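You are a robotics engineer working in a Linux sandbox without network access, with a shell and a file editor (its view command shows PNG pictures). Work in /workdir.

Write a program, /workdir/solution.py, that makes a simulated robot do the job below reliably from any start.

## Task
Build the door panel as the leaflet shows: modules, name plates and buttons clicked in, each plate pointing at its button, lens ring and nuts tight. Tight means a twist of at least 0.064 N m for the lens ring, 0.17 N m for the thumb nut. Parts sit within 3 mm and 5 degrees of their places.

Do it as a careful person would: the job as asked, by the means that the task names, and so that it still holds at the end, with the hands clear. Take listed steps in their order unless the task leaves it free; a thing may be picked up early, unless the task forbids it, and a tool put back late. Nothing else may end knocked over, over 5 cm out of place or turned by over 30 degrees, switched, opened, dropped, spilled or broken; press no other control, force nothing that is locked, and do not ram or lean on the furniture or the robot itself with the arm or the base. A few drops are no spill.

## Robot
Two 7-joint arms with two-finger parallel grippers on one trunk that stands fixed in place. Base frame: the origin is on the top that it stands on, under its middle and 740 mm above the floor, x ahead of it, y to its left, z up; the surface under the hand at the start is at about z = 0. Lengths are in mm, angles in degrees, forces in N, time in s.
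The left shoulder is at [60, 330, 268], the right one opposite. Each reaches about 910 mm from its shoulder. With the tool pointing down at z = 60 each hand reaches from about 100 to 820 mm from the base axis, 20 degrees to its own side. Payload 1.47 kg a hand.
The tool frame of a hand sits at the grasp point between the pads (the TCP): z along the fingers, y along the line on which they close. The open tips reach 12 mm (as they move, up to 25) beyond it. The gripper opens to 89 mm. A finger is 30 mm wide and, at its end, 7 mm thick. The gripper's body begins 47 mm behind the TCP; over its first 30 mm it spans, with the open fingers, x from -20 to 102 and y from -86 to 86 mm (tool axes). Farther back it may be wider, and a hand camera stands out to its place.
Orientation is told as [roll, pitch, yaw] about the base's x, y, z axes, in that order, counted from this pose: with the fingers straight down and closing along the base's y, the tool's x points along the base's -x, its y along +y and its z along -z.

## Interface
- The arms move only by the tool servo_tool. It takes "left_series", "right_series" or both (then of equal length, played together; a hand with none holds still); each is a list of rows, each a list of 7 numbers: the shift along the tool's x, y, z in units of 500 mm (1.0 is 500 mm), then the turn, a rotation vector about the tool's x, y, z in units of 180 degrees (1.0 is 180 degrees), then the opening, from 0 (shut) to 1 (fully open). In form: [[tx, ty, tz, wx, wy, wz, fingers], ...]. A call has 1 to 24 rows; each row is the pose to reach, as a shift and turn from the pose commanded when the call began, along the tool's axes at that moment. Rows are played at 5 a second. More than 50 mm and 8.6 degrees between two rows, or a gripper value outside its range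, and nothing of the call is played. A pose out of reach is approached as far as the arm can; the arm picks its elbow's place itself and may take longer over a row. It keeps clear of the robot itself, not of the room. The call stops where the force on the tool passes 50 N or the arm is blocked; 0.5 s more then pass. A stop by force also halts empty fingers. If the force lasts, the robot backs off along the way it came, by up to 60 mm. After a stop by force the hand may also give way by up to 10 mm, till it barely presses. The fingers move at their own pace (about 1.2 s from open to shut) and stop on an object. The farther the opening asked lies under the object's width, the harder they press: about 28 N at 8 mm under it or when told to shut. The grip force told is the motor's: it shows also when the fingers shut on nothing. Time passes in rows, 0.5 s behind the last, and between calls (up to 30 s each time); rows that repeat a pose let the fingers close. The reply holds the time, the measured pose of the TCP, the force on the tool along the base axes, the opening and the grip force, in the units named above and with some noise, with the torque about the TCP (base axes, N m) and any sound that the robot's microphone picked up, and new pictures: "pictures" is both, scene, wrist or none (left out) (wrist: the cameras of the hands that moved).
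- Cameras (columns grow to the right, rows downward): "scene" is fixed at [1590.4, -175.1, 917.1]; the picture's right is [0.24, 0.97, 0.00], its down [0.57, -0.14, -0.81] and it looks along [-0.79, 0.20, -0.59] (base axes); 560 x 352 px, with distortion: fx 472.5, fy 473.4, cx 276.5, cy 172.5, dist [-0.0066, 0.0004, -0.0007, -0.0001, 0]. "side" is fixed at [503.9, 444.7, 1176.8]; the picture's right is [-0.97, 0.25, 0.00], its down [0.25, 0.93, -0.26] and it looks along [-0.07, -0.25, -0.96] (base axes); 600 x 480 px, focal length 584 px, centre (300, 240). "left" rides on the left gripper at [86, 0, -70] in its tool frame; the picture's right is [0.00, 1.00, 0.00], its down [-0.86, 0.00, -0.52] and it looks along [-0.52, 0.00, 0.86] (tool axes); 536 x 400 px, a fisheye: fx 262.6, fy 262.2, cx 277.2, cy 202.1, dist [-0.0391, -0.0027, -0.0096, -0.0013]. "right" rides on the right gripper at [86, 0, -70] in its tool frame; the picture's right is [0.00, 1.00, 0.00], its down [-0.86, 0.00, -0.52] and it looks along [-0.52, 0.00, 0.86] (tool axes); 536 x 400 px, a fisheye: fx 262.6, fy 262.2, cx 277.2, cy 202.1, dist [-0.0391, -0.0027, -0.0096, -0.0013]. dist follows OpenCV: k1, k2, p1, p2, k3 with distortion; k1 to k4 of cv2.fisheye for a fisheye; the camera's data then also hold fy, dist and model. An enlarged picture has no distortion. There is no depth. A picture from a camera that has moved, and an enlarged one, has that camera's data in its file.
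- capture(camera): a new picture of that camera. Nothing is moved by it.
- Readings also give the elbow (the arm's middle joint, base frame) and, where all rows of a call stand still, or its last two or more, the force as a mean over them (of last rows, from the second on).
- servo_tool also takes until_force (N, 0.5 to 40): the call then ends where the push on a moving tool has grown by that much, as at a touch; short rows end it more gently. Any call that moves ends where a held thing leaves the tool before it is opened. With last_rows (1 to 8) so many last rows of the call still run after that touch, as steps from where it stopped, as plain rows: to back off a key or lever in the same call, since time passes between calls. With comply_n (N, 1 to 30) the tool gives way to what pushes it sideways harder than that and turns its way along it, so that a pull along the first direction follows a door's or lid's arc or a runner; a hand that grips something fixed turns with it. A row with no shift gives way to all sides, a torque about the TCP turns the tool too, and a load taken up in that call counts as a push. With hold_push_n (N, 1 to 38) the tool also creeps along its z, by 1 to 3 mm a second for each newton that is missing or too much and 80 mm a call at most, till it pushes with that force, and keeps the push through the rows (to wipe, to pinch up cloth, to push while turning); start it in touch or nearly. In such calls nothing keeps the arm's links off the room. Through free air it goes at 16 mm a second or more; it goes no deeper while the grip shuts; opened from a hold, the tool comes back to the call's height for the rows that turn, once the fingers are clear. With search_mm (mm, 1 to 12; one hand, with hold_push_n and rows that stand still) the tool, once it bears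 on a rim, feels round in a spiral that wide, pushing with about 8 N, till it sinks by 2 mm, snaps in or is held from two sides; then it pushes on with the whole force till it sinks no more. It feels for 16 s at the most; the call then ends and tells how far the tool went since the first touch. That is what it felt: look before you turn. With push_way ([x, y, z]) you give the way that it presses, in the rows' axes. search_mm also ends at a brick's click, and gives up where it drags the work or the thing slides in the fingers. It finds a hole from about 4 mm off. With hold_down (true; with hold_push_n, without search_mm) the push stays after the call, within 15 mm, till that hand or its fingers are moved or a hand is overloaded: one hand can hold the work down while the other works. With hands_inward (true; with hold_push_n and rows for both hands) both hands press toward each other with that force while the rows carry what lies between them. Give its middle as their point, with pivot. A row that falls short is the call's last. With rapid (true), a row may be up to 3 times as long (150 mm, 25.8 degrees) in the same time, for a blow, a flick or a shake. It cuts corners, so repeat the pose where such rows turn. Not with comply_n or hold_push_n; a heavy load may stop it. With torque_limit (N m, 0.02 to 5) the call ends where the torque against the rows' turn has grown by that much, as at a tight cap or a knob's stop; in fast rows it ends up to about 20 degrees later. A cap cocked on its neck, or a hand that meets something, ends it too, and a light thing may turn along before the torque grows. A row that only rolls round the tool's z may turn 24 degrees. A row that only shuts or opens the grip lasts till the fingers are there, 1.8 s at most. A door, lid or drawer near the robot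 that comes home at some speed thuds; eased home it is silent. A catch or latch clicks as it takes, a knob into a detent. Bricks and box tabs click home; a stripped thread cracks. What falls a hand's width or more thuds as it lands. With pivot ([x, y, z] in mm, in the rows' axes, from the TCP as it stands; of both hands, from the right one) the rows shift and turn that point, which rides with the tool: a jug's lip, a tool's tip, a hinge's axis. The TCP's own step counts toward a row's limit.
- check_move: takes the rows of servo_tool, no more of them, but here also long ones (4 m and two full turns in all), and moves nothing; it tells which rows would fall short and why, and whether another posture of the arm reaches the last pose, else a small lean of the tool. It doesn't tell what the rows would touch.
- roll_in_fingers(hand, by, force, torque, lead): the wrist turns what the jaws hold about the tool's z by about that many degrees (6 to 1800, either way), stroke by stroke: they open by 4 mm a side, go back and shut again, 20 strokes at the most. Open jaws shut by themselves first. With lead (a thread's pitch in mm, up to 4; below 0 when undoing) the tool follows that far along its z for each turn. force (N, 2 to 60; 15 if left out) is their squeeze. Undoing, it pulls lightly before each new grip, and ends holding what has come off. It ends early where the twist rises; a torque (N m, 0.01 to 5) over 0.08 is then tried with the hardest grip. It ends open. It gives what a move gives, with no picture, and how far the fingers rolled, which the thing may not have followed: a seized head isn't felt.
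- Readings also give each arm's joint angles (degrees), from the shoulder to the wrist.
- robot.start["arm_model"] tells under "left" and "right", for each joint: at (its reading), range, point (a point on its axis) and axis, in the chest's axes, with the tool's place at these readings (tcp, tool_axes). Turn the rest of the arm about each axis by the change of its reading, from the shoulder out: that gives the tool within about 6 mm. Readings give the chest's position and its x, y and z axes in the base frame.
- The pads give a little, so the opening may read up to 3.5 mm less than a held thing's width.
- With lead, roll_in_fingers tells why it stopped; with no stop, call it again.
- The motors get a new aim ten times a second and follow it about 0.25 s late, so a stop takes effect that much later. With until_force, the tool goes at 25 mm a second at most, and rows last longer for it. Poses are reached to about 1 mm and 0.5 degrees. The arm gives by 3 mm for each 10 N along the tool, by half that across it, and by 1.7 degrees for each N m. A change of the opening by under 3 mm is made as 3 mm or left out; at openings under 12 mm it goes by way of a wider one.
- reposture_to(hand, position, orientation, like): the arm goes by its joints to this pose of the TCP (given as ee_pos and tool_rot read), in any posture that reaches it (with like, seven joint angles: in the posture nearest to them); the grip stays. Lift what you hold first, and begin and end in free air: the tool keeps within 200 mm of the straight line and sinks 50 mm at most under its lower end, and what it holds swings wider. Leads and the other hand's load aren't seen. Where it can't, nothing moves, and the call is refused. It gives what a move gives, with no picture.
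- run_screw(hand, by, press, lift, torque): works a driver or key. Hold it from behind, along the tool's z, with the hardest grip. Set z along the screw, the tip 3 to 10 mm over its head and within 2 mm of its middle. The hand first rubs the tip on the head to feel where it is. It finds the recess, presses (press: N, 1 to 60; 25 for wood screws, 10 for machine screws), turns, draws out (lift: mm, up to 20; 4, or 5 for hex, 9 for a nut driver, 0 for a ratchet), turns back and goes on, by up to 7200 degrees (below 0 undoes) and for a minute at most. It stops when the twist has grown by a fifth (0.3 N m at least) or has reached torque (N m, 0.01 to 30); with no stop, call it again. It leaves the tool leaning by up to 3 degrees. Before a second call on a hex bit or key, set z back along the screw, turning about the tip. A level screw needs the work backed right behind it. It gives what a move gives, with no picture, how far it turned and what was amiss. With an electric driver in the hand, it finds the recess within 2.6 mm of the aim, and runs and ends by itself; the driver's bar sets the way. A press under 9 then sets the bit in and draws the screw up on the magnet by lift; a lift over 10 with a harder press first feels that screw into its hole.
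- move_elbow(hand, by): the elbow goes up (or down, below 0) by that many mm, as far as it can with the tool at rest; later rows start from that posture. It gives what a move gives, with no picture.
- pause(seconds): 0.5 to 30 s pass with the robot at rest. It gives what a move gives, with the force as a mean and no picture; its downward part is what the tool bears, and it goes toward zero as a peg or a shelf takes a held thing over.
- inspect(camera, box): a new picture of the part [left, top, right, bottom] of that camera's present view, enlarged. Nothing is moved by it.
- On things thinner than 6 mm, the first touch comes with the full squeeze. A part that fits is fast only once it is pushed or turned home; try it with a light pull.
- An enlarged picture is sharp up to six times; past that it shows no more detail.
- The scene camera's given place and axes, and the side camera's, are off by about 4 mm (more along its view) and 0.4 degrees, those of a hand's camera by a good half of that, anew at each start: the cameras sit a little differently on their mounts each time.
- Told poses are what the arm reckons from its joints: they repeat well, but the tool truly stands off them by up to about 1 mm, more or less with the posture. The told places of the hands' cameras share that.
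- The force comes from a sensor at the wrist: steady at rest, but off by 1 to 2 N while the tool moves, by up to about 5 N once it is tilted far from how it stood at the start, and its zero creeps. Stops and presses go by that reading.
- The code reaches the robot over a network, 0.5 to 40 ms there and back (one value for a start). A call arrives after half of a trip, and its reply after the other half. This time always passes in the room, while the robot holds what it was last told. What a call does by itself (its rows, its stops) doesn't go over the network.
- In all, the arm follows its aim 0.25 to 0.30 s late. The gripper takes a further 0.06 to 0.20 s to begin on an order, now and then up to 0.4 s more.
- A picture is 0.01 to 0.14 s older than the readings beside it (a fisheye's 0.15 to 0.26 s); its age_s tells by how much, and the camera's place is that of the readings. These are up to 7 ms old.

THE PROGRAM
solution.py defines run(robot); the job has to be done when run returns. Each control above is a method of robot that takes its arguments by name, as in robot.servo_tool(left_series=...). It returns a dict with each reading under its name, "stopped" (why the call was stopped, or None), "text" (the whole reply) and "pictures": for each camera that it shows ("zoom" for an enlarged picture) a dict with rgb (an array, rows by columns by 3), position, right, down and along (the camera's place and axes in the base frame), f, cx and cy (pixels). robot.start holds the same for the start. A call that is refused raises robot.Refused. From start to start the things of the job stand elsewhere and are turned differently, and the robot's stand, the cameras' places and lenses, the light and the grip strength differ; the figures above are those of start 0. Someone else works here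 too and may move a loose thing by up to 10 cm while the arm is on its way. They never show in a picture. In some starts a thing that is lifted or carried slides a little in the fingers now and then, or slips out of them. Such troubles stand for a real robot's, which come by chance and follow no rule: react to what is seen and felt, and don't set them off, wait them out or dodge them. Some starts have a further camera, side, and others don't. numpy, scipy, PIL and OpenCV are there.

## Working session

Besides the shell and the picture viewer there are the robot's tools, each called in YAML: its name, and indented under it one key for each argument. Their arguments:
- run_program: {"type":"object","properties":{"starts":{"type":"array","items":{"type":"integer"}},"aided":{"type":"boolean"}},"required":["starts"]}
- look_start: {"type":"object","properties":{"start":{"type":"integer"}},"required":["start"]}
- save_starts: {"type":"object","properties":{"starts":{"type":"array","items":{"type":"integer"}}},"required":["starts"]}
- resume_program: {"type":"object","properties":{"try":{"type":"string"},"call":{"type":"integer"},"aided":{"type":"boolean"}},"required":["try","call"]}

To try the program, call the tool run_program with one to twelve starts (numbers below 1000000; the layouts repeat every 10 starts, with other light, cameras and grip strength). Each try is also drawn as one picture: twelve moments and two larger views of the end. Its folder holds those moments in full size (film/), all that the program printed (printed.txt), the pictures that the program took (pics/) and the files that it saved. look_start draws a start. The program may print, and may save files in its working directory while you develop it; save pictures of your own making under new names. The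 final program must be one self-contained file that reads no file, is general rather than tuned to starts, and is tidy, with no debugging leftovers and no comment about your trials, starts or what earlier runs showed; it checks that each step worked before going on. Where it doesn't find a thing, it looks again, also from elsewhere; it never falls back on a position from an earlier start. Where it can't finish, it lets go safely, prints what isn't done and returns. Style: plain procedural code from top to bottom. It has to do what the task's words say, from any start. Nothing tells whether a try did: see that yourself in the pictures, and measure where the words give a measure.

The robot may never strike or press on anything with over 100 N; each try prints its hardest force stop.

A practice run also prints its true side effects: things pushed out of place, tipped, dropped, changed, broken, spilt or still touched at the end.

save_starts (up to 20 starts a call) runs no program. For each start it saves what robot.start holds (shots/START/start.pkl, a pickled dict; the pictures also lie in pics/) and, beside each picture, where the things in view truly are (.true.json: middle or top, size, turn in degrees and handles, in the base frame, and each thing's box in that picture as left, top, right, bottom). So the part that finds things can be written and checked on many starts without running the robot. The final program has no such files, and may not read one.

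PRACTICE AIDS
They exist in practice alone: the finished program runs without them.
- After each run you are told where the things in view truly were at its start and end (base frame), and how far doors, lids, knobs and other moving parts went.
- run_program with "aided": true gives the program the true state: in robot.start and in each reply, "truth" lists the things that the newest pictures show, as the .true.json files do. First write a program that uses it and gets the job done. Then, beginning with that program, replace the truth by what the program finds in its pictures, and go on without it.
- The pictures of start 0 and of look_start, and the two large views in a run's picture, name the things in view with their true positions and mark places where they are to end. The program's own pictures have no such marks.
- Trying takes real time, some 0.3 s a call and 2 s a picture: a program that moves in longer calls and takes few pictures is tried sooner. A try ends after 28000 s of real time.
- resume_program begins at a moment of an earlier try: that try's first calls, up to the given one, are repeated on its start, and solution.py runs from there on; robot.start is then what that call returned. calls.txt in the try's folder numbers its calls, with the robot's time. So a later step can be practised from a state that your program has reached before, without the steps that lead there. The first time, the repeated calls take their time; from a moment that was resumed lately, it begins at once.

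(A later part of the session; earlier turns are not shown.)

```bash
cd /workdir; cat src/e_room.py src/f_move.py
```

```text
# ---------------------------------------------------------------- what stands where
# A thing has a name, a kind, a shape and a pose. While a hand holds it, "hand" names that hand
# and "hold" is the tool's pose in the thing's frame.

THINGS = []
ARM_MARGIN = dict(leaflet=4, trunk=8, panel=8, table=35)


def add_thing(name, kind, T):
    THINGS.append(dict(name=name, kind=kind, form=SHAPES[kind], pose=T, hand=None, hold=None, done=False))
    return THINGS[-1]


def things_of(*kinds):
    return [thing for thing in THINGS if thing["kind"] in kinds]


def resting(*but):
    """The things that no hand holds, without the given ones."""
    return [thing for thing in THINGS if not thing["hand"] and not any(thing is other for other in but)]


def held(hand):
    return next((thing for thing in THINGS if thing["hand"] == hand), None)


def centre(thing):
    return apply(thing["pose"], thing["form"]["middle"])


def clearance(form, poses, things, far=25.0):
    """The least distance of a shape from the things in each of its poses, up to far."""
    room = np.full(len(poses), far, float)
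    for thing in things:
        other, relative = thing["form"], inverse(thing["pose"]) @ poses
        spread = apply(relative, form["corners"]) - other["middle"]
        outside = np.maximum(spread.min(1), -spread.max(1)) - other["size"] / 2
        near = np.flatnonzero((outside.max(1) < room) & (room > -3))
        if len(near):
            inward = distance(other["solids"], apply(relative[near], form["points"])).min(1)
            outward = distance(form["solids"], apply(inverse(relative[near]), other["points"])).min(1)
            room[near] = np.minimum(room[near], np.minimum(inward, outward))
    return room


def arm_ease(hand, joints, miss):
    """How much room the arm has in each posture: to its joints' limits, to itself and to tall things."""
    low, high = ARM[hand]["range"].T
    ease = np.minimum(joints - low, high - joints).min(1) - 5
    ease = np.minimum(ease, np.minimum(joints[:, 3] - 38, joints[:, 5] - 4))  # elbow and wrist stay bent
    balls, radii = arm_balls(hand, joints)
    apart = length(balls[:, :12, None] - balls[:, None, 24:]) - radii[:12, None] - radii[24:]
    ease = np.minimum(ease, apart.min((1, 2)))
    for thing in things_of(*ARM_MARGIN):
        if not thing["hand"]:
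            room = distance(thing["form"]["solids"], apply(inverse(thing["pose"]), balls[:, 4:])) - radii[4:]
            ease = np.minimum(ease, room.min(1) - ARM_MARGIN[thing["kind"]])
    return np.where(miss < 1, ease, -100)


def strain(joints, ease):
    """A cost for postures with little room left, a swung elbow, or the wrist rolled far or nearly straight."""
    return (np.maximum(12 - ease, 0) / 6 + np.abs(joints[:, 2]) / 70 + np.maximum(np.abs(joints[:, 6]) - 110, 0) / 25
            + np.maximum(30 - joints[:, 5], 0) / 15)


def best_posture(hand, poses):
    """For each tool pose the joint angles with the least strain, and that strain (infinite if there are none)."""
    best, least = np.zeros((len(poses), 7)), np.full(len(poses), np.inf)
    hopeful = length(apply(poses, (0, 0, -230)) - ARM[hand]["shoulder"]) < 720
    for elbow in ELBOWS:
        todo = np.flatnonzero(hopeful & (least > abs(elbow) / 70 + 0.3))
        if len(todo):
            joints, miss = posture(hand, poses[todo], elbow)
            ease = arm_ease(hand, joints, miss)
            cost = np.where(ease > 0, strain(joints, ease), np.inf)
            better = cost < least[todo]
            best[todo[better]], least[todo[better]] = joints[better], cost[better]
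    return best, least


# ---------------------------------------------------------------- moving and taking pictures

STATE = {}
OPENING = {}
LENS = {}
FULL_GAP, PARTS_TOP = 88.8, 45.0
PARKED = {"left": (65, 380, 380, 0, 0, 0), "right": (8, 290, 430, 0, 0, 0)}


def order(control, **arguments):
    try:
        reply = getattr(STATE["robot"], control)(**arguments)
    except STATE["robot"].Refused as refusal:
        raise Trouble(f"{control} was refused: {refusal}")
    STATE.update(reply, clicks=STATE["clicks"] + ("snap" in reply["text"]))
    return reply


def tool(hand):
    turn = Rotation.from_euler("xyz", STATE[hand + "_tool_rot"], degrees=True).as_rotvec()
    return pose(STATE[hand + "_ee_pos"], np.degrees(turn)) @ DOWN


def gap(hand):
    return STATE[hand + "_finger_gap"]


def joints_of(hand):
    return np.array([STATE[hand + "_joint angles"]])


def series(hand, poses):
    steps = inverse(tool(hand)) @ np.array(poses)
    turns, fingers = turn_of(steps), np.full(len(steps), np.clip(OPENING[hand] / FULL_GAP, 0, 1))
    for before, turn in zip(turns, turns[1:]):
        if length(turn - before) > 180:
            turn -= 360 * unit(turn)
    return {hand + "_series": np.c_[steps[:, :3, 3] / 500, turns / 180, fingers].tolist()}


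def play(hand, poses, **options):
    """Plays tool poses as rows of one call, and keeps track of what the hand holds."""
    reply = order("servo_tool", **series(hand, poses), **options)
    thing = held(hand)
    if thing:
        thing["pose"] = tool(hand) @ inverse(thing["hold"])
        if gap(hand) < thing["width"] - min(5, thing["width"] / 2):
            thing.update(hand=None, lost=True)
            raise Trouble(f"the {thing['name']} slipped out of the fingers")
    return reply


def set_fingers(hand, opening):
    OPENING[hand] = opening
    return play(hand, [tool(hand)])


def follow(hand, poses):
    """Goes through poses in free air."""
    poses = list(poses)
    for _ in range(len(poses) // 22 + 4):
        stop = play(hand, poses[:22])["stopped"]
        if stop and "left the tool" not in stop:
            raise Trouble(f"the {hand} hand was {stop}")
        apart = [length(T[:3, 3] - tool(hand)[:3, 3]) + 5 * length(turn_of(T @ inverse(tool(hand)))) for T in poses[:22]]
        poses = poses[np.argmin(apart) if stop else 22:]
        if not poses:
            return
    raise Trouble(f"the {hand} hand keeps stopping")


def line(A, B, step):
    """Poses on the straight way from A to B."""
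    shift, turn = B[:3, 3] - A[:3, 3], turn_of(B @ inverse(A))
    count = int(max(length(shift) / step, length(turn) / 7)) + 1
    return [pose(shift * k / count) @ turned_about(A, A[:3, 3], turn * k / count) for k in range(1, count + 1)]


def glide(hand, T, step=30):
    follow(hand, line(tool(hand), T, step) + [T])


def settle(hand, T, tolerance):
    """Takes up what is left between the tool and its aim."""
    for _ in range(3):
        if length(tool(hand)[:3, 3] - T[:3, 3]) < tolerance and length(turn_of(T @ inverse(tool(hand)))) < tolerance:
            break
        glide(hand, T)


def touch(hand, T, force, step=5):
    """Goes straight toward T, and tells whether the tool met something on the way."""
    for _ in range(3):
        stop = play(hand, line(tool(hand), T, step)[:24], until_force=force)["stopped"]
        if not stop or "left the tool" not in stop:
            break
    return bool(stop)


def reposture(hand, T, joints):
    """Takes the arm by its joints to this tool pose, in this posture."""
    angles = Rotation.from_matrix((T @ DOWN)[:3, :3]).as_euler("xyz", degrees=True)
    order("reposture_to", hand=hand, position=T[:3, 3].tolist(), orientation=angles.tolist(), like=joints.tolist())


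def swing(hand, stops, fine):
    """Tool poses through polar stops, in steps that servo_tool takes, each cut into so many parts."""
    poses = []
    for a, b in zip(stops, stops[1:]):
        probe = from_polar(hand, np.linspace(a, b, 9))
        shifts, turns = length(np.diff(probe[:, :3, 3], axis=0)), length(turn_of(probe[1:] @ inverse(probe[:-1])))
        count = int(8 * max(shifts.max() / 44, turns.max() / 7.5)) + 1
        poses += list(from_polar(hand, np.linspace(a, b, count * fine + 1)[1:]))
    return np.array(poses)


def hand_room(hand, poses):
    """The room around the hand and what it holds in each pose; parts may lie anywhere on the table."""
    thing, narrow = held(hand), round(min(gap(hand), OPENING[hand]))
    bodies = [(thing["form"], poses @ inverse(thing["hold"]))] if thing else []
    bodies.append((hand_shape(narrow, round(max(gap(hand), OPENING[hand]))), poses))
    return np.min([np.minimum(clearance(form, T, resting()), apply(T, form["corners"])[..., 2].min(1) - PARTS_TOP)
                   for form, T in bodies], 0)


def ways(hand, target):
    """The rows of ways to the target on which the hand touches nothing, the lowest first."""
    a, b = polar(hand, tool(hand)), polar(hand, target)
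    a[5] += 360 * round((-MIRROR[hand] * joints_of(hand)[0, 6] - a[5]) / 360)
    margin = min(12, *hand_room(hand, np.array([tool(hand), target]))) - 1.5
    for rise, pull in [(None, 0), *product((0, 30, 70, 130, 210, 300), (0, 0.8))]:
        ups = [] if rise is None else [p + (0, 0, max(a[2], b[2]) + rise - p[2], 0, 0, 0) for p in (a, b)]
        for up, p in zip(ups, (a, b)):
            up[1] += np.clip(np.clip(p[1], 330, 560) - p[1], *(pull * (up[2] - p[2]) * vec(-1, 1)))
        if hand_room(hand, swing(hand, [a, *ups, b], 3)).min() >= margin:
            yield swing(hand, [a, *ups, b], 1)


def posture_costs(hand, starts, miss, poses):
    """What it costs to bring the arm into each of these postures and to follow the poses from there."""
    now, here = joints_of(hand), tool(hand)
    steps = [(joints, miss) for joints in np.linspace(now, starts, 9)]
    for T in poses:
        steps.append(solve(hand, np.tile(T, (len(starts), 1, 1)), steps[-1][0], np.ones(7), 4))
    ease = arm_ease(hand, *map(np.concatenate, zip(*steps))).reshape(len(steps), -1)
    costs = strain(steps[-1][0], ease[9:].min(0)) + np.abs(starts - now).max(1) / 200
    costs[ease.min(0) < min(0, ease[0, 0]) - 2] = np.inf
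    for k in np.flatnonzero(costs < costs[0]):
        swept = forward(hand, np.linspace(now[0], starts[k], 9))[2]
        if hand_room(hand, swept @ inverse(swept[0]) @ here).min() < min(5, hand_room(hand, here[None])[0] - 3):
            costs[k] = np.inf
    return costs


def set_elbow(hand, poses):
    """Swings the elbow, if need be, so that the arm can follow these poses; tells whether it can."""
    elbows = list(ELBOWS)
    for reluctance in (0.8, 20, 20, np.inf):
        options = [(joints_of(hand), [0])] + [posture(hand, tool(hand)[None], elbow) for elbow in elbows]
        starts, miss = map(np.concatenate, zip(*options))
        costs = posture_costs(hand, starts, miss, poses) + np.r_[0, [reluctance] * len(elbows)]
        best = np.argmin(costs)
        if best == 0:
            return costs[0] < np.inf
        del elbows[best - 1]
        with suppress(Trouble):
            reposture(hand, tool(hand), starts[best])
    return False


def in_reach(hand, poses):
    some = np.unique(np.linspace(0, len(poses) - 1, 24).round().astype(int))
    return "every row is in reach" in order("check_move", **series(hand, poses[some]))["text"]


def travel(hand, target, opening=None, alone=True):
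    """Goes to the target, clear of everything; tells whether there was a way."""
    if alone:
        park(OTHER[hand])
    before = OPENING[hand]
    OPENING[hand] = before if opening is None else opening
    for poses in ways(hand, target):
        if set_elbow(hand, poses) and in_reach(hand, poses):
            follow(hand, [*poses, target, target])
            return True
    OPENING[hand] = before
    return False


def go(hand, target, opening=None, alone=True):
    """Goes to the target, if need be by way of a pose in which the arm can change its posture freely."""
    if travel(hand, target, opening, alone):
        return
    here, there = polar(hand, tool(hand)), polar(hand, target)
    for way in ((there[0], 440, 220), (here[0], 440, 220), (20 * MIRROR[hand], 500, 320)):
        if travel(hand, from_polar(hand, (*way, 0, 0, there[5])), None, alone):
            if travel(hand, target, opening, alone):
                return
    raise Trouble(f"the {hand} hand finds no free way")


def park(hand):
    target = from_polar(hand, PARKED[hand])
    if length(tool(hand)[:3, 3] - target[:3, 3]) > 30:
        go(hand, target, alone=False)


def photo(hand, points, border=0):
    """An enlarged picture of these points from the hand's camera."""
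    lens, local = LENS[hand], apply(inverse(tool(hand) @ MOUNT[hand]), points)
    off = np.radians(angle_between(local, UP))
    bent = off * np.polyval([*lens["dist"][::-1], 1], off ** 2)
    size = np.array(lens["rgb"].shape[1::-1]) - 1
    pixels = np.clip((lens["cx"], lens["cy"]) + lens["f"] * bent[:, None] * unit(local[:, :2]), 0, size)
    half = int(np.clip(np.ptp(pixels, axis=0).max() / 2 + lens["f"] * border / length(local).mean(), 40, 150))
    u, v = np.clip((pixels.min(0) + pixels.max(0)) / 2, half, size - half).astype(int).tolist()
    picture = order("inspect", camera=hand, box=[u - half, v - half, u + half, v + half])["pictures"]["zoom"]
    return make_view(picture, hand, tool(hand), gap(hand))


def begin(robot):
    STATE.update(robot.start, robot=robot, clicks=0)
    THINGS.clear()
    add_thing("table", "table", pose())
    add_thing("trunk", "trunk", pose())
    for hand in HANDS:
        learn_arm(hand, robot.start)
        add_thing(hand + " arm", "column", pose(ARM[hand]["shoulder"] * (1, 1, 0)))
        LENS[hand], OPENING[hand] = robot.start["pictures"][hand], FULL_GAP
        MOUNT[hand] = inverse(tool(hand)) @ pose_of_axes(*(LENS[hand][k] for k in ("right", "down", "along", "position")))
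```

```bash
cd /workdir; cat src/g_find.py src/g_look.py src/h_scene.py
```

```text
# ---------------------------------------------------------------- searching a plane
# The views are laid onto planes at several heights. Edges that really lie at a height fall
# together there, and a shape is sought by summing them along its own edges.

CELL, LEVEL = 1.5, 4.0
AROUND = np.array(list(product((-1, 0, 1), repeat=3)))


def cells(low, high):
    xs, ys = np.meshgrid(*(np.arange(a, b, CELL) for a, b in zip(low, high)))
    return np.dstack([xs, ys, 0 * xs])


def shown_cells(view, points, others):
    coarse = points[::6, ::6]
    shown = seen(view, coarse.reshape(-1, 3), others).reshape(coarse.shape[:2])
    shown = np.kron(ndimage.binary_erosion(shown, border_value=1), np.ones((6, 6), int))
    return shown[:points.shape[0], :points.shape[1]]


def edge_maps(views, plane, grid, others=(), fine=1):
    """A function that gives, for a height and one of 8 directions, how well the views show such edges."""
    @lru_cache(maxsize=None)
    def field(level):
        total, count = np.zeros(grid.shape[:2], np.complex64), np.full(grid.shape[:2], 0.4, np.float32)
        points = apply(plane, grid + level * LEVEL * UP)
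        for view in views:
            shown = shown_cells(view, points, others)
            for window in ndimage.find_objects(shown):
                pixels = project(view, points[window])
                image = sample(view["colour"], cv2.resize(pixels, None, fx=fine, fy=fine))
                slope = (cv2.Sobel(image, cv2.CV_32F, 1, 0) + 1j * cv2.Sobel(image, cv2.CV_32F, 0, 1)) * fine / 8
                doubled = np.sum(slope ** 2, 2).reshape(len(pixels), fine, -1, fine).mean((1, 3))
                strength = np.sqrt(np.abs(doubled)) + 1e-3
                total[window] += shown[window] * doubled / strength / (
                    cv2.dilate(strength, np.ones((5, 5))) + 1 + 2 * view["grain"])
                count[window] += shown[window]
        return total / count

    @lru_cache(maxsize=None)
    def layer(level, direction):
        return (-120 * np.real(field(level) * np.exp(-1j * np.pi / 4 * direction))).astype(np.int16)

    return layer


def top_edges(form, T, count):
    """Some of the edge samples that show from above, with rare directions favoured: points, directions."""
    above = apply(inverse(T), T[:3, 3] + 1e5 * UP)
    edges = facing_edges(form["edges"], above, 0.5)
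    edges = edges[~hidden(form["solids"], edges[:, :3], above, 0.5)]
    directions = np.round(heading(edges[:, 3:6] @ T[:3, :3].T) / 22.5).astype(int) % 8
    shares = np.cumsum(edges[:, 14] / np.bincount(directions)[directions] ** 0.5)
    chosen = np.searchsorted(shares, (np.arange(count) + 0.5) / count * shares[-1])
    return apply(T, edges[chosen, :3]), directions[chosen].tolist()


def search(form, starts, layer, grid, filled=None):
    """The likeliest places of a shape, each a shift of one of its start poses, with their scores.

    filled tells how likely something lies in each cell: it should under the shape, and not around it.
    """
    height, width = grid.shape[:2]
    best, which = np.full((height, width), -9999, np.int16), np.zeros((height, width), int)
    filled = None if filled is None else (200 * filled).astype(np.int16)
    for k, T in enumerate(starts):
        points, directions = top_edges(form, T, 80)
        maps = [layer(round(z / LEVEL), direction) for z, direction in zip(points[:, 2], directions)]
        if filled is not None:
            signs = AROUND[(np.abs(AROUND @ T[2, :3]) < 0.6) & AROUND.any(1)][:8]
            probes = [signs * (form["size"] / 2 + margin) for margin in (-4, 12)]
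            points = np.r_[points, apply(T, form["middle"] + np.concatenate(probes))]
            maps += [filled] * len(signs) + [-filled // 2] * len(signs)
        total = np.zeros_like(best)
        for image, (x, y) in zip(maps, np.round(points[:, :2] / CELL).astype(int).tolist()):
            total[max(0, -y):max(0, height - y), max(0, -x):max(0, width - x)] += image[
                max(0, y):max(0, height + y), max(0, x):max(0, width + x)]
        which[total > best] = k
        best = np.maximum(best, total)
    peaks = np.argwhere((best == ndimage.maximum_filter(best, int(form["size"].min() / CELL / 4) | 3)) & (best > 1200))
    peaks = sorted(map(tuple, peaks), key=lambda cell: -best[cell])
    return [(pose(grid[cell]) @ starts[which[cell]], best[cell] / 9600) for cell in peaks[:150]]


def lying(form, up, yaw, height):
    """The shape with this direction up, its middle over the origin and its foot at this height."""
    T = spin(yaw) @ pose(turn=turn_onto(vec(*up), UP))
    return pose(-apply(T, form["middle"]) * (1, 1, 0) + (height - apply(T, form["corners"])[:, 2].min()) * UP) @ T


def period_of(kind, up):
    return PERIOD[kind] if abs(up[2]) == 1 else 360


def ways_to_lie(kind, up, heights):
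    form, period = SHAPES[kind], period_of(kind, up)
    count = max(1, round(period * length(form["size"][:2]) / 500))
    return [lying(form, up, period * k / count, height) for k in range(count) for height in heights]


# ---------------------------------------------------------------- looking

TALL = ("leaflet", "trunk", "column")
SIGHT = unit(vec(-0.23, 0, 1))
SURVEY = {"left": ((230, 450), (310, 320), (400, 210), (500, 100), (330, -60), (220, 50), (90, 130), (140, 230)),
          "right": ((440, 20), (610, -10), (720, -130), (800, -250), (670, -400), (560, -290), (450, -170), (290, -190))}
TABLE = vec(-590, -245), vec(590, 300)  # where parts can lie, in the panel's frame
BEARINGS = {"left": (-68, 65), "right": (8, 60)}


def gaze(hand, origin, point, facing):
    """The tool pose that puts the camera at the origin and shows the point clear of the fingers."""
    T = spin(np.asarray(facing) + 180) @ DOWN
    return pose(origin, turn_onto(apply(T, SIGHT), point - origin)) @ T @ pose(-MOUNT[hand][:3, 3])


def overview(hand, spot, height=470):
    """A wide view of a spot on the table from high above, or None if there is no way there."""
    point, shoulder = vec(*spot, 0), ARM[hand]["shoulder"] * (1, 1, 0)
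    bearing = np.clip(heading(point - shoulder), *BEARINGS[hand])
    origin = shoulder + apply(spin(bearing), (np.clip(length(point - shoulder), 340, 620), 0, height))
    if travel(hand, gaze(hand, origin, point, bearing), FULL_GAP):
        return photo(hand, [point], 0.47 * length(point - origin))
    return None


def survey():
    return [view for view in (overview(hand, spot) for hand in HANDS for spot in SURVEY[hand]) if view]


def in_sight(hand, points):
    """Whether the hand's camera has a near and free view of the points from above, as it stands."""
    E = tool(hand) @ MOUNT[hand]
    slopes = apply(inverse(E), points)
    slopes = slopes[:, :2] / np.maximum(slopes[:, 2:], 1)
    free = not any(hidden(thing["form"]["solids"], apply(inverse(thing["pose"]), points),
                          apply(inverse(thing["pose"]), E[:3, 3]), 0).any() for thing in things_of(*TALL))
    return (free and np.all((slopes > (-0.7, -0.05)) & (slopes < 0.7)) and length(points - E[:3, 3]).max() < 340
            and angle_between(E[:3, 3] - points, UP).max() < 42)


def come_to_see(hand, point, far, facing, earlier=(), opening=FULL_GAP):
    """Brings the camera that far from a point, facing about that way, and not where earlier ones stood."""
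    ways = np.array([apply(spin(a) @ pose(turn=(0, slant, 0)), UP) for slant in (14, 28, 42) for a in range(0, 360, 30)])
    ways, turns = np.tile(ways, (12, 1)), np.repeat(np.arange(-180, 180, 30), len(ways))
    origins = point + far * apply(spin(facing), ways)
    poses = gaze(hand, origins, point, facing + turns)
    cost = np.abs(turns) / 50 + angle_between(poses[:, :3, 2], -UP) / 20 + best_posture(hand, poses)[1]
    if len(earlier):
        cost += np.maximum(26 - angle_between(origins[:, None] - point, np.array(earlier) - point).min(1), 0) / 3
    for thing in things_of(*TALL):
        back = inverse(thing["pose"])
        cost += 10 * hidden(thing["form"]["solids"], apply(back, origins), apply(back, point), -10)
    poses = poses[[k for k in np.argsort(cost)[:60] if cost[k] < np.inf]]
    return any(travel(hand, T, opening) for T in poses[hand_room(hand, poses) > 15][:6])


# ---------------------------------------------------------------- finding the things

def raised_points(views):
    """Points well above the table, from features that two views share."""
    sift, matcher = cv2.SIFT_create(1200, contrastThreshold=0.02), cv2.BFMatcher()
    features, points = [], [np.zeros((0, 3))]
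    for view in views:
        keys, codes = sift.detectAndCompute(cv2.cvtColor(view["rgb"], cv2.COLOR_RGB2GRAY), None)
        if len(keys) > 10:
            rays = np.c_[(cv2.KeyPoint_convert(keys) - view["centre"]) / view["f"], np.ones(len(keys))]
            features.append((eye(view)[:3, 3], unit(rays @ eye(view)[:3, :3].T), codes))
    for (a, rays_a, codes_a), (b, rays_b, codes_b) in combinations(features, 2):
        if 50 < length(a - b) < 350:
            pairs = np.array([(m.queryIdx, m.trainIdx) for m, second in matcher.knnMatch(codes_a, codes_b, 2)
                              if m.distance < 0.8 * second.distance], int).reshape(-1, 2)
            u, v = rays_a[pairs[:, 0]], rays_b[pairs[:, 1]]
            across = np.cross(u, v)
            far = np.sum(np.cross(b - a, v) * across, 1) / (length(across) ** 2 + 1e-9)
            met = a + far[:, None] * u
            points.append(met[(np.abs(unit(across) @ (b - a)) < 4) & (far > 120) & (met[:, 2] > 45) & (met[:, 2] < 330)])
    return np.concatenate(points)


def main_plane(points):
    """A frame on the plane that holds most of the points, and how many it holds."""
    a, b, c = points[np.random.default_rng(0).integers(len(points), size=(3, 1500))]
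    normals = unit(np.cross(b - a, c - a))
    near = (np.abs(normals @ points.T - np.sum(normals * a, 1)[:, None]) < 4) & (length(normals) > 0.5)[:, None]
    chosen = points[near[np.argmax(near.sum(1))]]
    middle = np.median(chosen, 0)
    normal = np.linalg.svd(chosen - chosen.mean(0), full_matrices=False)[2][2]
    normal = normal * np.sign(normal[2])
    return pose(middle + normal * (normal @ (chosen.mean(0) - middle)), turn_onto(UP, normal)), len(chosen)


def find_leaflet(views):
    """The pose of the leaflet's stand, or None."""
    form, points = SHAPES["leaflet"], raised_points(views)
    plane, count = main_plane(points) if len(points) > 30 else (None, 0)
    if count < 30:
        return None
    grid = cells((-400, -400), (400, 400))
    found = search(form, spin(np.arange(360)) @ pose((0, -150, 0)), edge_maps(views, plane, grid), grid)
    return fit(form, plane @ found[0][0], views, (4, 4, 4, 1.5, 1.5, 1.5), (6, 4, 3, 2, 2)) if found else None


def find_panel(views):
    """The pose of the panel's chassis on its mat, or None."""
    form, grid, others = SHAPES["panel"], cells((100, -400), (800, 400)), things_of("leaflet")
    found = search(form, ways_to_lie("panel", UP, [MAT_TOP]), edge_maps(views, pose(), grid, others), grid)
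    slack = (5, 5, 0.1, 0.05, 0.05, 2)
    fits = [fit(SHAPES["station"], T, views, slack, (12, 9, 6, 4, 3, 2), others) for T, _ in found[:3]]
    scores = [edge_score(SHAPES["station"], T, views, others, 2.5) for T in fits]
    return fits[np.argmax(scores)] if max(scores, default=0) > 0.2 else None


def panel():
    return things_of("panel")[0]


def screens(*but):
    """The things that can hide a part from a camera."""
    return [thing for thing in resting(*but) if thing["kind"] not in ("table", "mat")]


def mat_rim(points):
    """How far points in the panel's frame lie outside the mat, seen from above."""
    return np.max(np.abs(points[..., :2] - SHAPES["mat"]["middle"][:2]) - SHAPES["mat"]["size"][:2] / 2, -1)


def clutter(views, grid, others):
    """How unlike the bare mat or table (0 to 1) each cell of a grid in the panel's frame looks."""
    rim = mat_rim(grid)
    points, maps = apply(panel()["pose"], grid - MAT_TOP * (rim > 0)[..., None] * UP), []
    for view in views:
        shown = (shown_cells(view, points, others) > 0) & (np.abs(rim) > 4)
        image = np.log(cv2.GaussianBlur(sample(view["rgb"], project(view, points)).astype(np.float32), (0, 0), 1) + 8)
        image = np.dstack([150 * image.mean(2), 500 * np.diff(image, axis=2)])
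        for ground in (shown & (rim < 0), shown & (rim > 0)):
            image[ground] -= np.median(image[ground], 0) if ground.any() else 0
        image = image * shown[..., None] + 128
        coarse = np.pad(np.clip(image[::3, ::3], 0, 255).astype(np.uint8), ((1, 1), (1, 1), (0, 0)), constant_values=128)
        image -= cv2.resize(cv2.medianBlur(coarse, 27)[1:-1, 1:-1], image.shape[1::-1])
        image[..., 0] = np.maximum(image[..., 0], 0.4 * image[..., 0])  # shadows count less
        maps.append(np.where(shown, length(image), np.inf))
    count = np.isfinite(maps).sum(0)
    typical = np.take_along_axis(np.sort(maps, 0), count[None] // 2, 0)[0]
    return np.where(count > 0, np.clip(typical / np.where(rim < 0, 15, 36) - 0.6, 0, 1), 0.3)


def footprints(things, grid, margin):
    """The cells of a grid in the panel's frame that lie under the things, or within a margin of them."""
    covered = np.zeros(grid.shape[:2], np.uint8)
    for thing in things:
        for body in thing["form"]["solids"]:
            corners = apply(inverse(panel()["pose"]) @ thing["pose"], body["corners"]) - grid[0, 0]
            cv2.fillConvexPoly(covered, cv2.convexHull(np.round(corners[:, :2] / CELL).astype(np.int32)), 1)
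    return cv2.distanceTransform(1 - covered, cv2.DIST_L2, 5) * CELL <= margin


def blobs(filled, grid, least):
    """The cells of each patch of clutter that no known thing explains and that has this area at least."""
    patches = cv2.morphologyEx((filled > 0.5).astype(np.uint8), cv2.MORPH_CLOSE, np.ones((7, 7)))
    labels, count = ndimage.label(ndimage.binary_opening(patches & ~footprints(screens(), grid, 5), np.ones((4, 4))))
    found = (grid[labels == k + 1] for k in range(count))
    return [blob for blob in found if len(blob) * CELL ** 2 >= least]


def propped(form, T):
    """The pose tilted as if the shape lay across the mat's rim."""
    points = apply(T, form["corners"])
    ground = MAT_TOP * (mat_rim(apply(inverse(panel()["pose"]), points)) < 0)
    foot = vec(*points.mean(0)[:2], points[:, 2].min())
    x, y, height = np.linalg.lstsq(np.c_[(points - foot)[:, :2], np.ones(len(points))], ground, rcond=None)[0]
    return lifted(turned_about(T, foot, turn_onto(UP, vec(-x, -y, 1))), height - foot[2])


def levelled(kind, T):
    """The pose made exactly level if the part lies nearly so, wholly on the mat or wholly off it."""
    form = SHAPES[kind]
    up = min((apply(T, way) - T[:3, 3] for way in RESTS[kind]), key=lambda way: angle_between(way, UP))
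    level = turned_about(T, apply(T, form["middle"]), turn_onto(up, UP))
    points = apply(level, form["corners"])
    on_mat = mat_rim(apply(inverse(panel()["pose"]), points)) < 0
    level = lifted(level, MAT_TOP * on_mat.any() - points[:, 2].min())
    shift = length(points - apply(T, form["corners"])).max() + length(apply(level, form["corners"]) - points).max()
    return level if on_mat.all() == on_mat.any() and shift < 3 else T


def name_of(kind, T, views):
    """What a part is called: name plates differ by colour."""
    if kind != "plate":
        return kind
    points = apply(T, SHAPES[kind]["middle"]) + 2.5 * AROUND
    red, green, blue = np.median(np.concatenate([sample(v["rgb"], project(v, points)) for v in views]), 0) + 1.0
    return ("green" if green > 1.25 * red else "yellow" if red > 1.7 * blue else "white") + " plate"


def hands_by_distance(point):
    return sorted(HANDS, key=lambda hand: length(point - ARM[hand]["shoulder"]))


def bearing_of(hand, point):
    return heading(point - ARM[hand]["shoulder"])


def from_new_side(points, origin, views):
    """Whether a camera at the origin sees the points from another side than the views do."""
    middle = points.mean(0)
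    return all(angle_between(origin - middle, eye(view)[:3, 3] - points).min() > 13 for view in views)


def sharp_views(points, views):
    """The views that show the points large and unhidden, each from another side."""
    middle, span, sharp = points.mean(0), length(np.ptp(points, axis=0)), []
    for view in views[::-1]:
        scale = view["f"] / max(apply(inverse(eye(view)), middle)[2], 50)
        if (scale > min(2.6, 230 / span) and from_new_side(points, eye(view)[:3, 3], sharp)
                and seen(view, points, screens()).mean() > 0.7):
            sharp.append(view)
    return sharp


def study(spots, views):
    """Adds views until each spot, a cloud of points, shows sharply from two sides."""
    for points in spots:
        middle, span = points.mean(0), length(np.ptp(points, axis=0))
        for hand in np.repeat(hands_by_distance(middle), 2).tolist():
            sharp = sharp_views(points, views)
            earlier = [eye(view)[:3, 3] + point - middle for view in sharp for point in points[::4]]
            if len(sharp) >= 2 or not come_to_see(hand, middle, max(200, span), bearing_of(hand, middle), earlier):
                continue
            for other in spots:
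                sharp = sharp_views(other, views)
                if other is points or (len(sharp) < 2 and in_sight(hand, other)
                                       and from_new_side(other, (tool(hand) @ MOUNT[hand])[:3, 3], sharp)):
                    views.append(photo(hand, other, 35))


def merit_of(form, T, views, others):
    """How well a resting part's pose explains the views."""
    support = min(clearance(form, T[None], [ground])[0] for ground in things_of("table", "mat"))
    return edge_score(form, T, views, others) * (0.95 + 0.05 * T[2, 2]) - 0.04 * max(abs(support) - 1, 0)


def best_fit(kind, starts, views, others, lean=1):
    """The best pose of a resting part from several starts: merit, kind, pose. A level start may lean that much."""
    form, fits = SHAPES[kind], []
    for T in starts:
        plumb = np.abs(T[2, :3]) > 0.999
        slack = (3, 3, 3, *np.where(plumb | ~plumb.any(), 8, lean))
        fits.append(fit(form, T, views, slack, (3, 2, 1.5, 1, 0.7, 0.5), others))
    return max(((merit_of(form, T, views, others), kind, T) for T in fits), key=lambda option: option[0])


def nearby(kind, T):
    """Poses that a fit may have missed: a little aside, or the other way round."""
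    turned = T @ spin(180) if PERIOD[kind] == 360 else T
    return [*pose([(0, 0, 0), (2, 0, 0), (-2, 0, 0), (0, 2, 0), (0, -2, 0)]) @ T, turned]


def fits_in(kind, views, layer, grid, filled, effort):
    """The likeliest poses of a kind of part on a grid, some for each way to lie, with their merit."""
    form, others = SHAPES[kind], screens()
    for up in RESTS[kind]:
        peaks = [T for T, _ in search(form, ways_to_lie(kind, up, (-MAT_TOP, 0)), layer, grid, filled)[:30]]
        peaks = panel()["pose"] @ np.reshape(peaks, (-1, 4, 4))
        peaks = peaks[clearance(form, peaks, others) > -3][:1 + effort ** 2]
        for T, turn in product(peaks, {period_of(kind, up) * k / 2 / effort for k in range(2 * effort)}):
            level = turned_about(T, apply(T, form["middle"] * UP), turn * UP)
            tilted = propped(form, level)
            starts = [level, tilted] if np.abs(tilted - level)[2].max() > 0.02 else [level]
            yield best_fit(kind, starts, views, others, effort ** 3)


def find_parts(names, wide, low, high):
    """Looks for the named parts in a region of the panel's frame and adds them; returns the names left."""
    names, views, grid = list(names), [], cells(low, high)
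    for (group, area), (least, effort) in product(((LARGE, 700), (SMALL, 130)), ((0.45, 1), (0.3, 2))):
        kinds, options = sorted({name.split()[-1] for name in names} & set(group)), []
        if not kinds:
            continue
        filled = clutter(wide, grid, screens())
        patches = sorted(blobs(filled, grid, area), key=lambda blob: blob[:, 0].mean())
        spots = [apply(panel()["pose"], blob[::len(blob) // 30 + 1] + 8 * UP) for blob in patches]
        study(spots, views)
        for blob, points in zip(patches, spots):
            sharp, window = sharp_views(points, views)[:3], cells(blob.min(0)[:2] - 20, blob.max(0)[:2] + 20)
            layer = edge_maps(sharp, panel()["pose"], window, screens(), fine=3)
            inside = sample(filled.astype(np.float32), (window - grid[0, 0])[..., :2] / CELL)
            fits = [option for kind in kinds if sharp and SHAPES[kind]["size"].max() < 1.5 * length(np.ptp(blob, axis=0)) + 10
                    for option in fits_in(kind, sharp, layer, window, inside, effort)]
            for _, kind, T in sorted(fits, key=lambda option: -option[0])[:6]:
                merit, _, T = best_fit(kind, nearby(kind, T), sharp, screens())
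                options.append((merit, name_of(kind, T, sharp), levelled(kind, T)))
        for merit, name, T in sorted(options, key=lambda option: -option[0]):
            kind = name.split()[-1]
            if merit > least and name in names and clearance(SHAPES[kind], T[None], screens())[0] > -3:
                add_thing(name, kind, T)["merit"] = merit
                names.remove(name)
    return names


def calibrate(hand, views):
    """Corrects the mount of a hand's camera from views of the panel with the hand turned different ways."""
    for x, turn in ((-60, -80), (-90, 0), (90, 0), (60, 80)):
        point = apply(panel()["pose"], (x, 0, PANEL_TOP))
        if come_to_see(hand, point, 250, bearing_of(hand, point) + turn):
            views.append(photo(hand, [point], 120))
    own, slack = [view for view in views if view["hand"] == hand], (3, 3, 0.1, 0.05, 0.05, 0.5)
    T = fit(SHAPES["station"], panel()["pose"], own, slack, (5, 4, 3, 2, 1.5), things_of("leaflet"), hand)
    return fit(SHAPES["panel"], T, own, slack, (1.5, 1, 0.7, 0.5, 0.5), things_of("leaflet"), hand)
```

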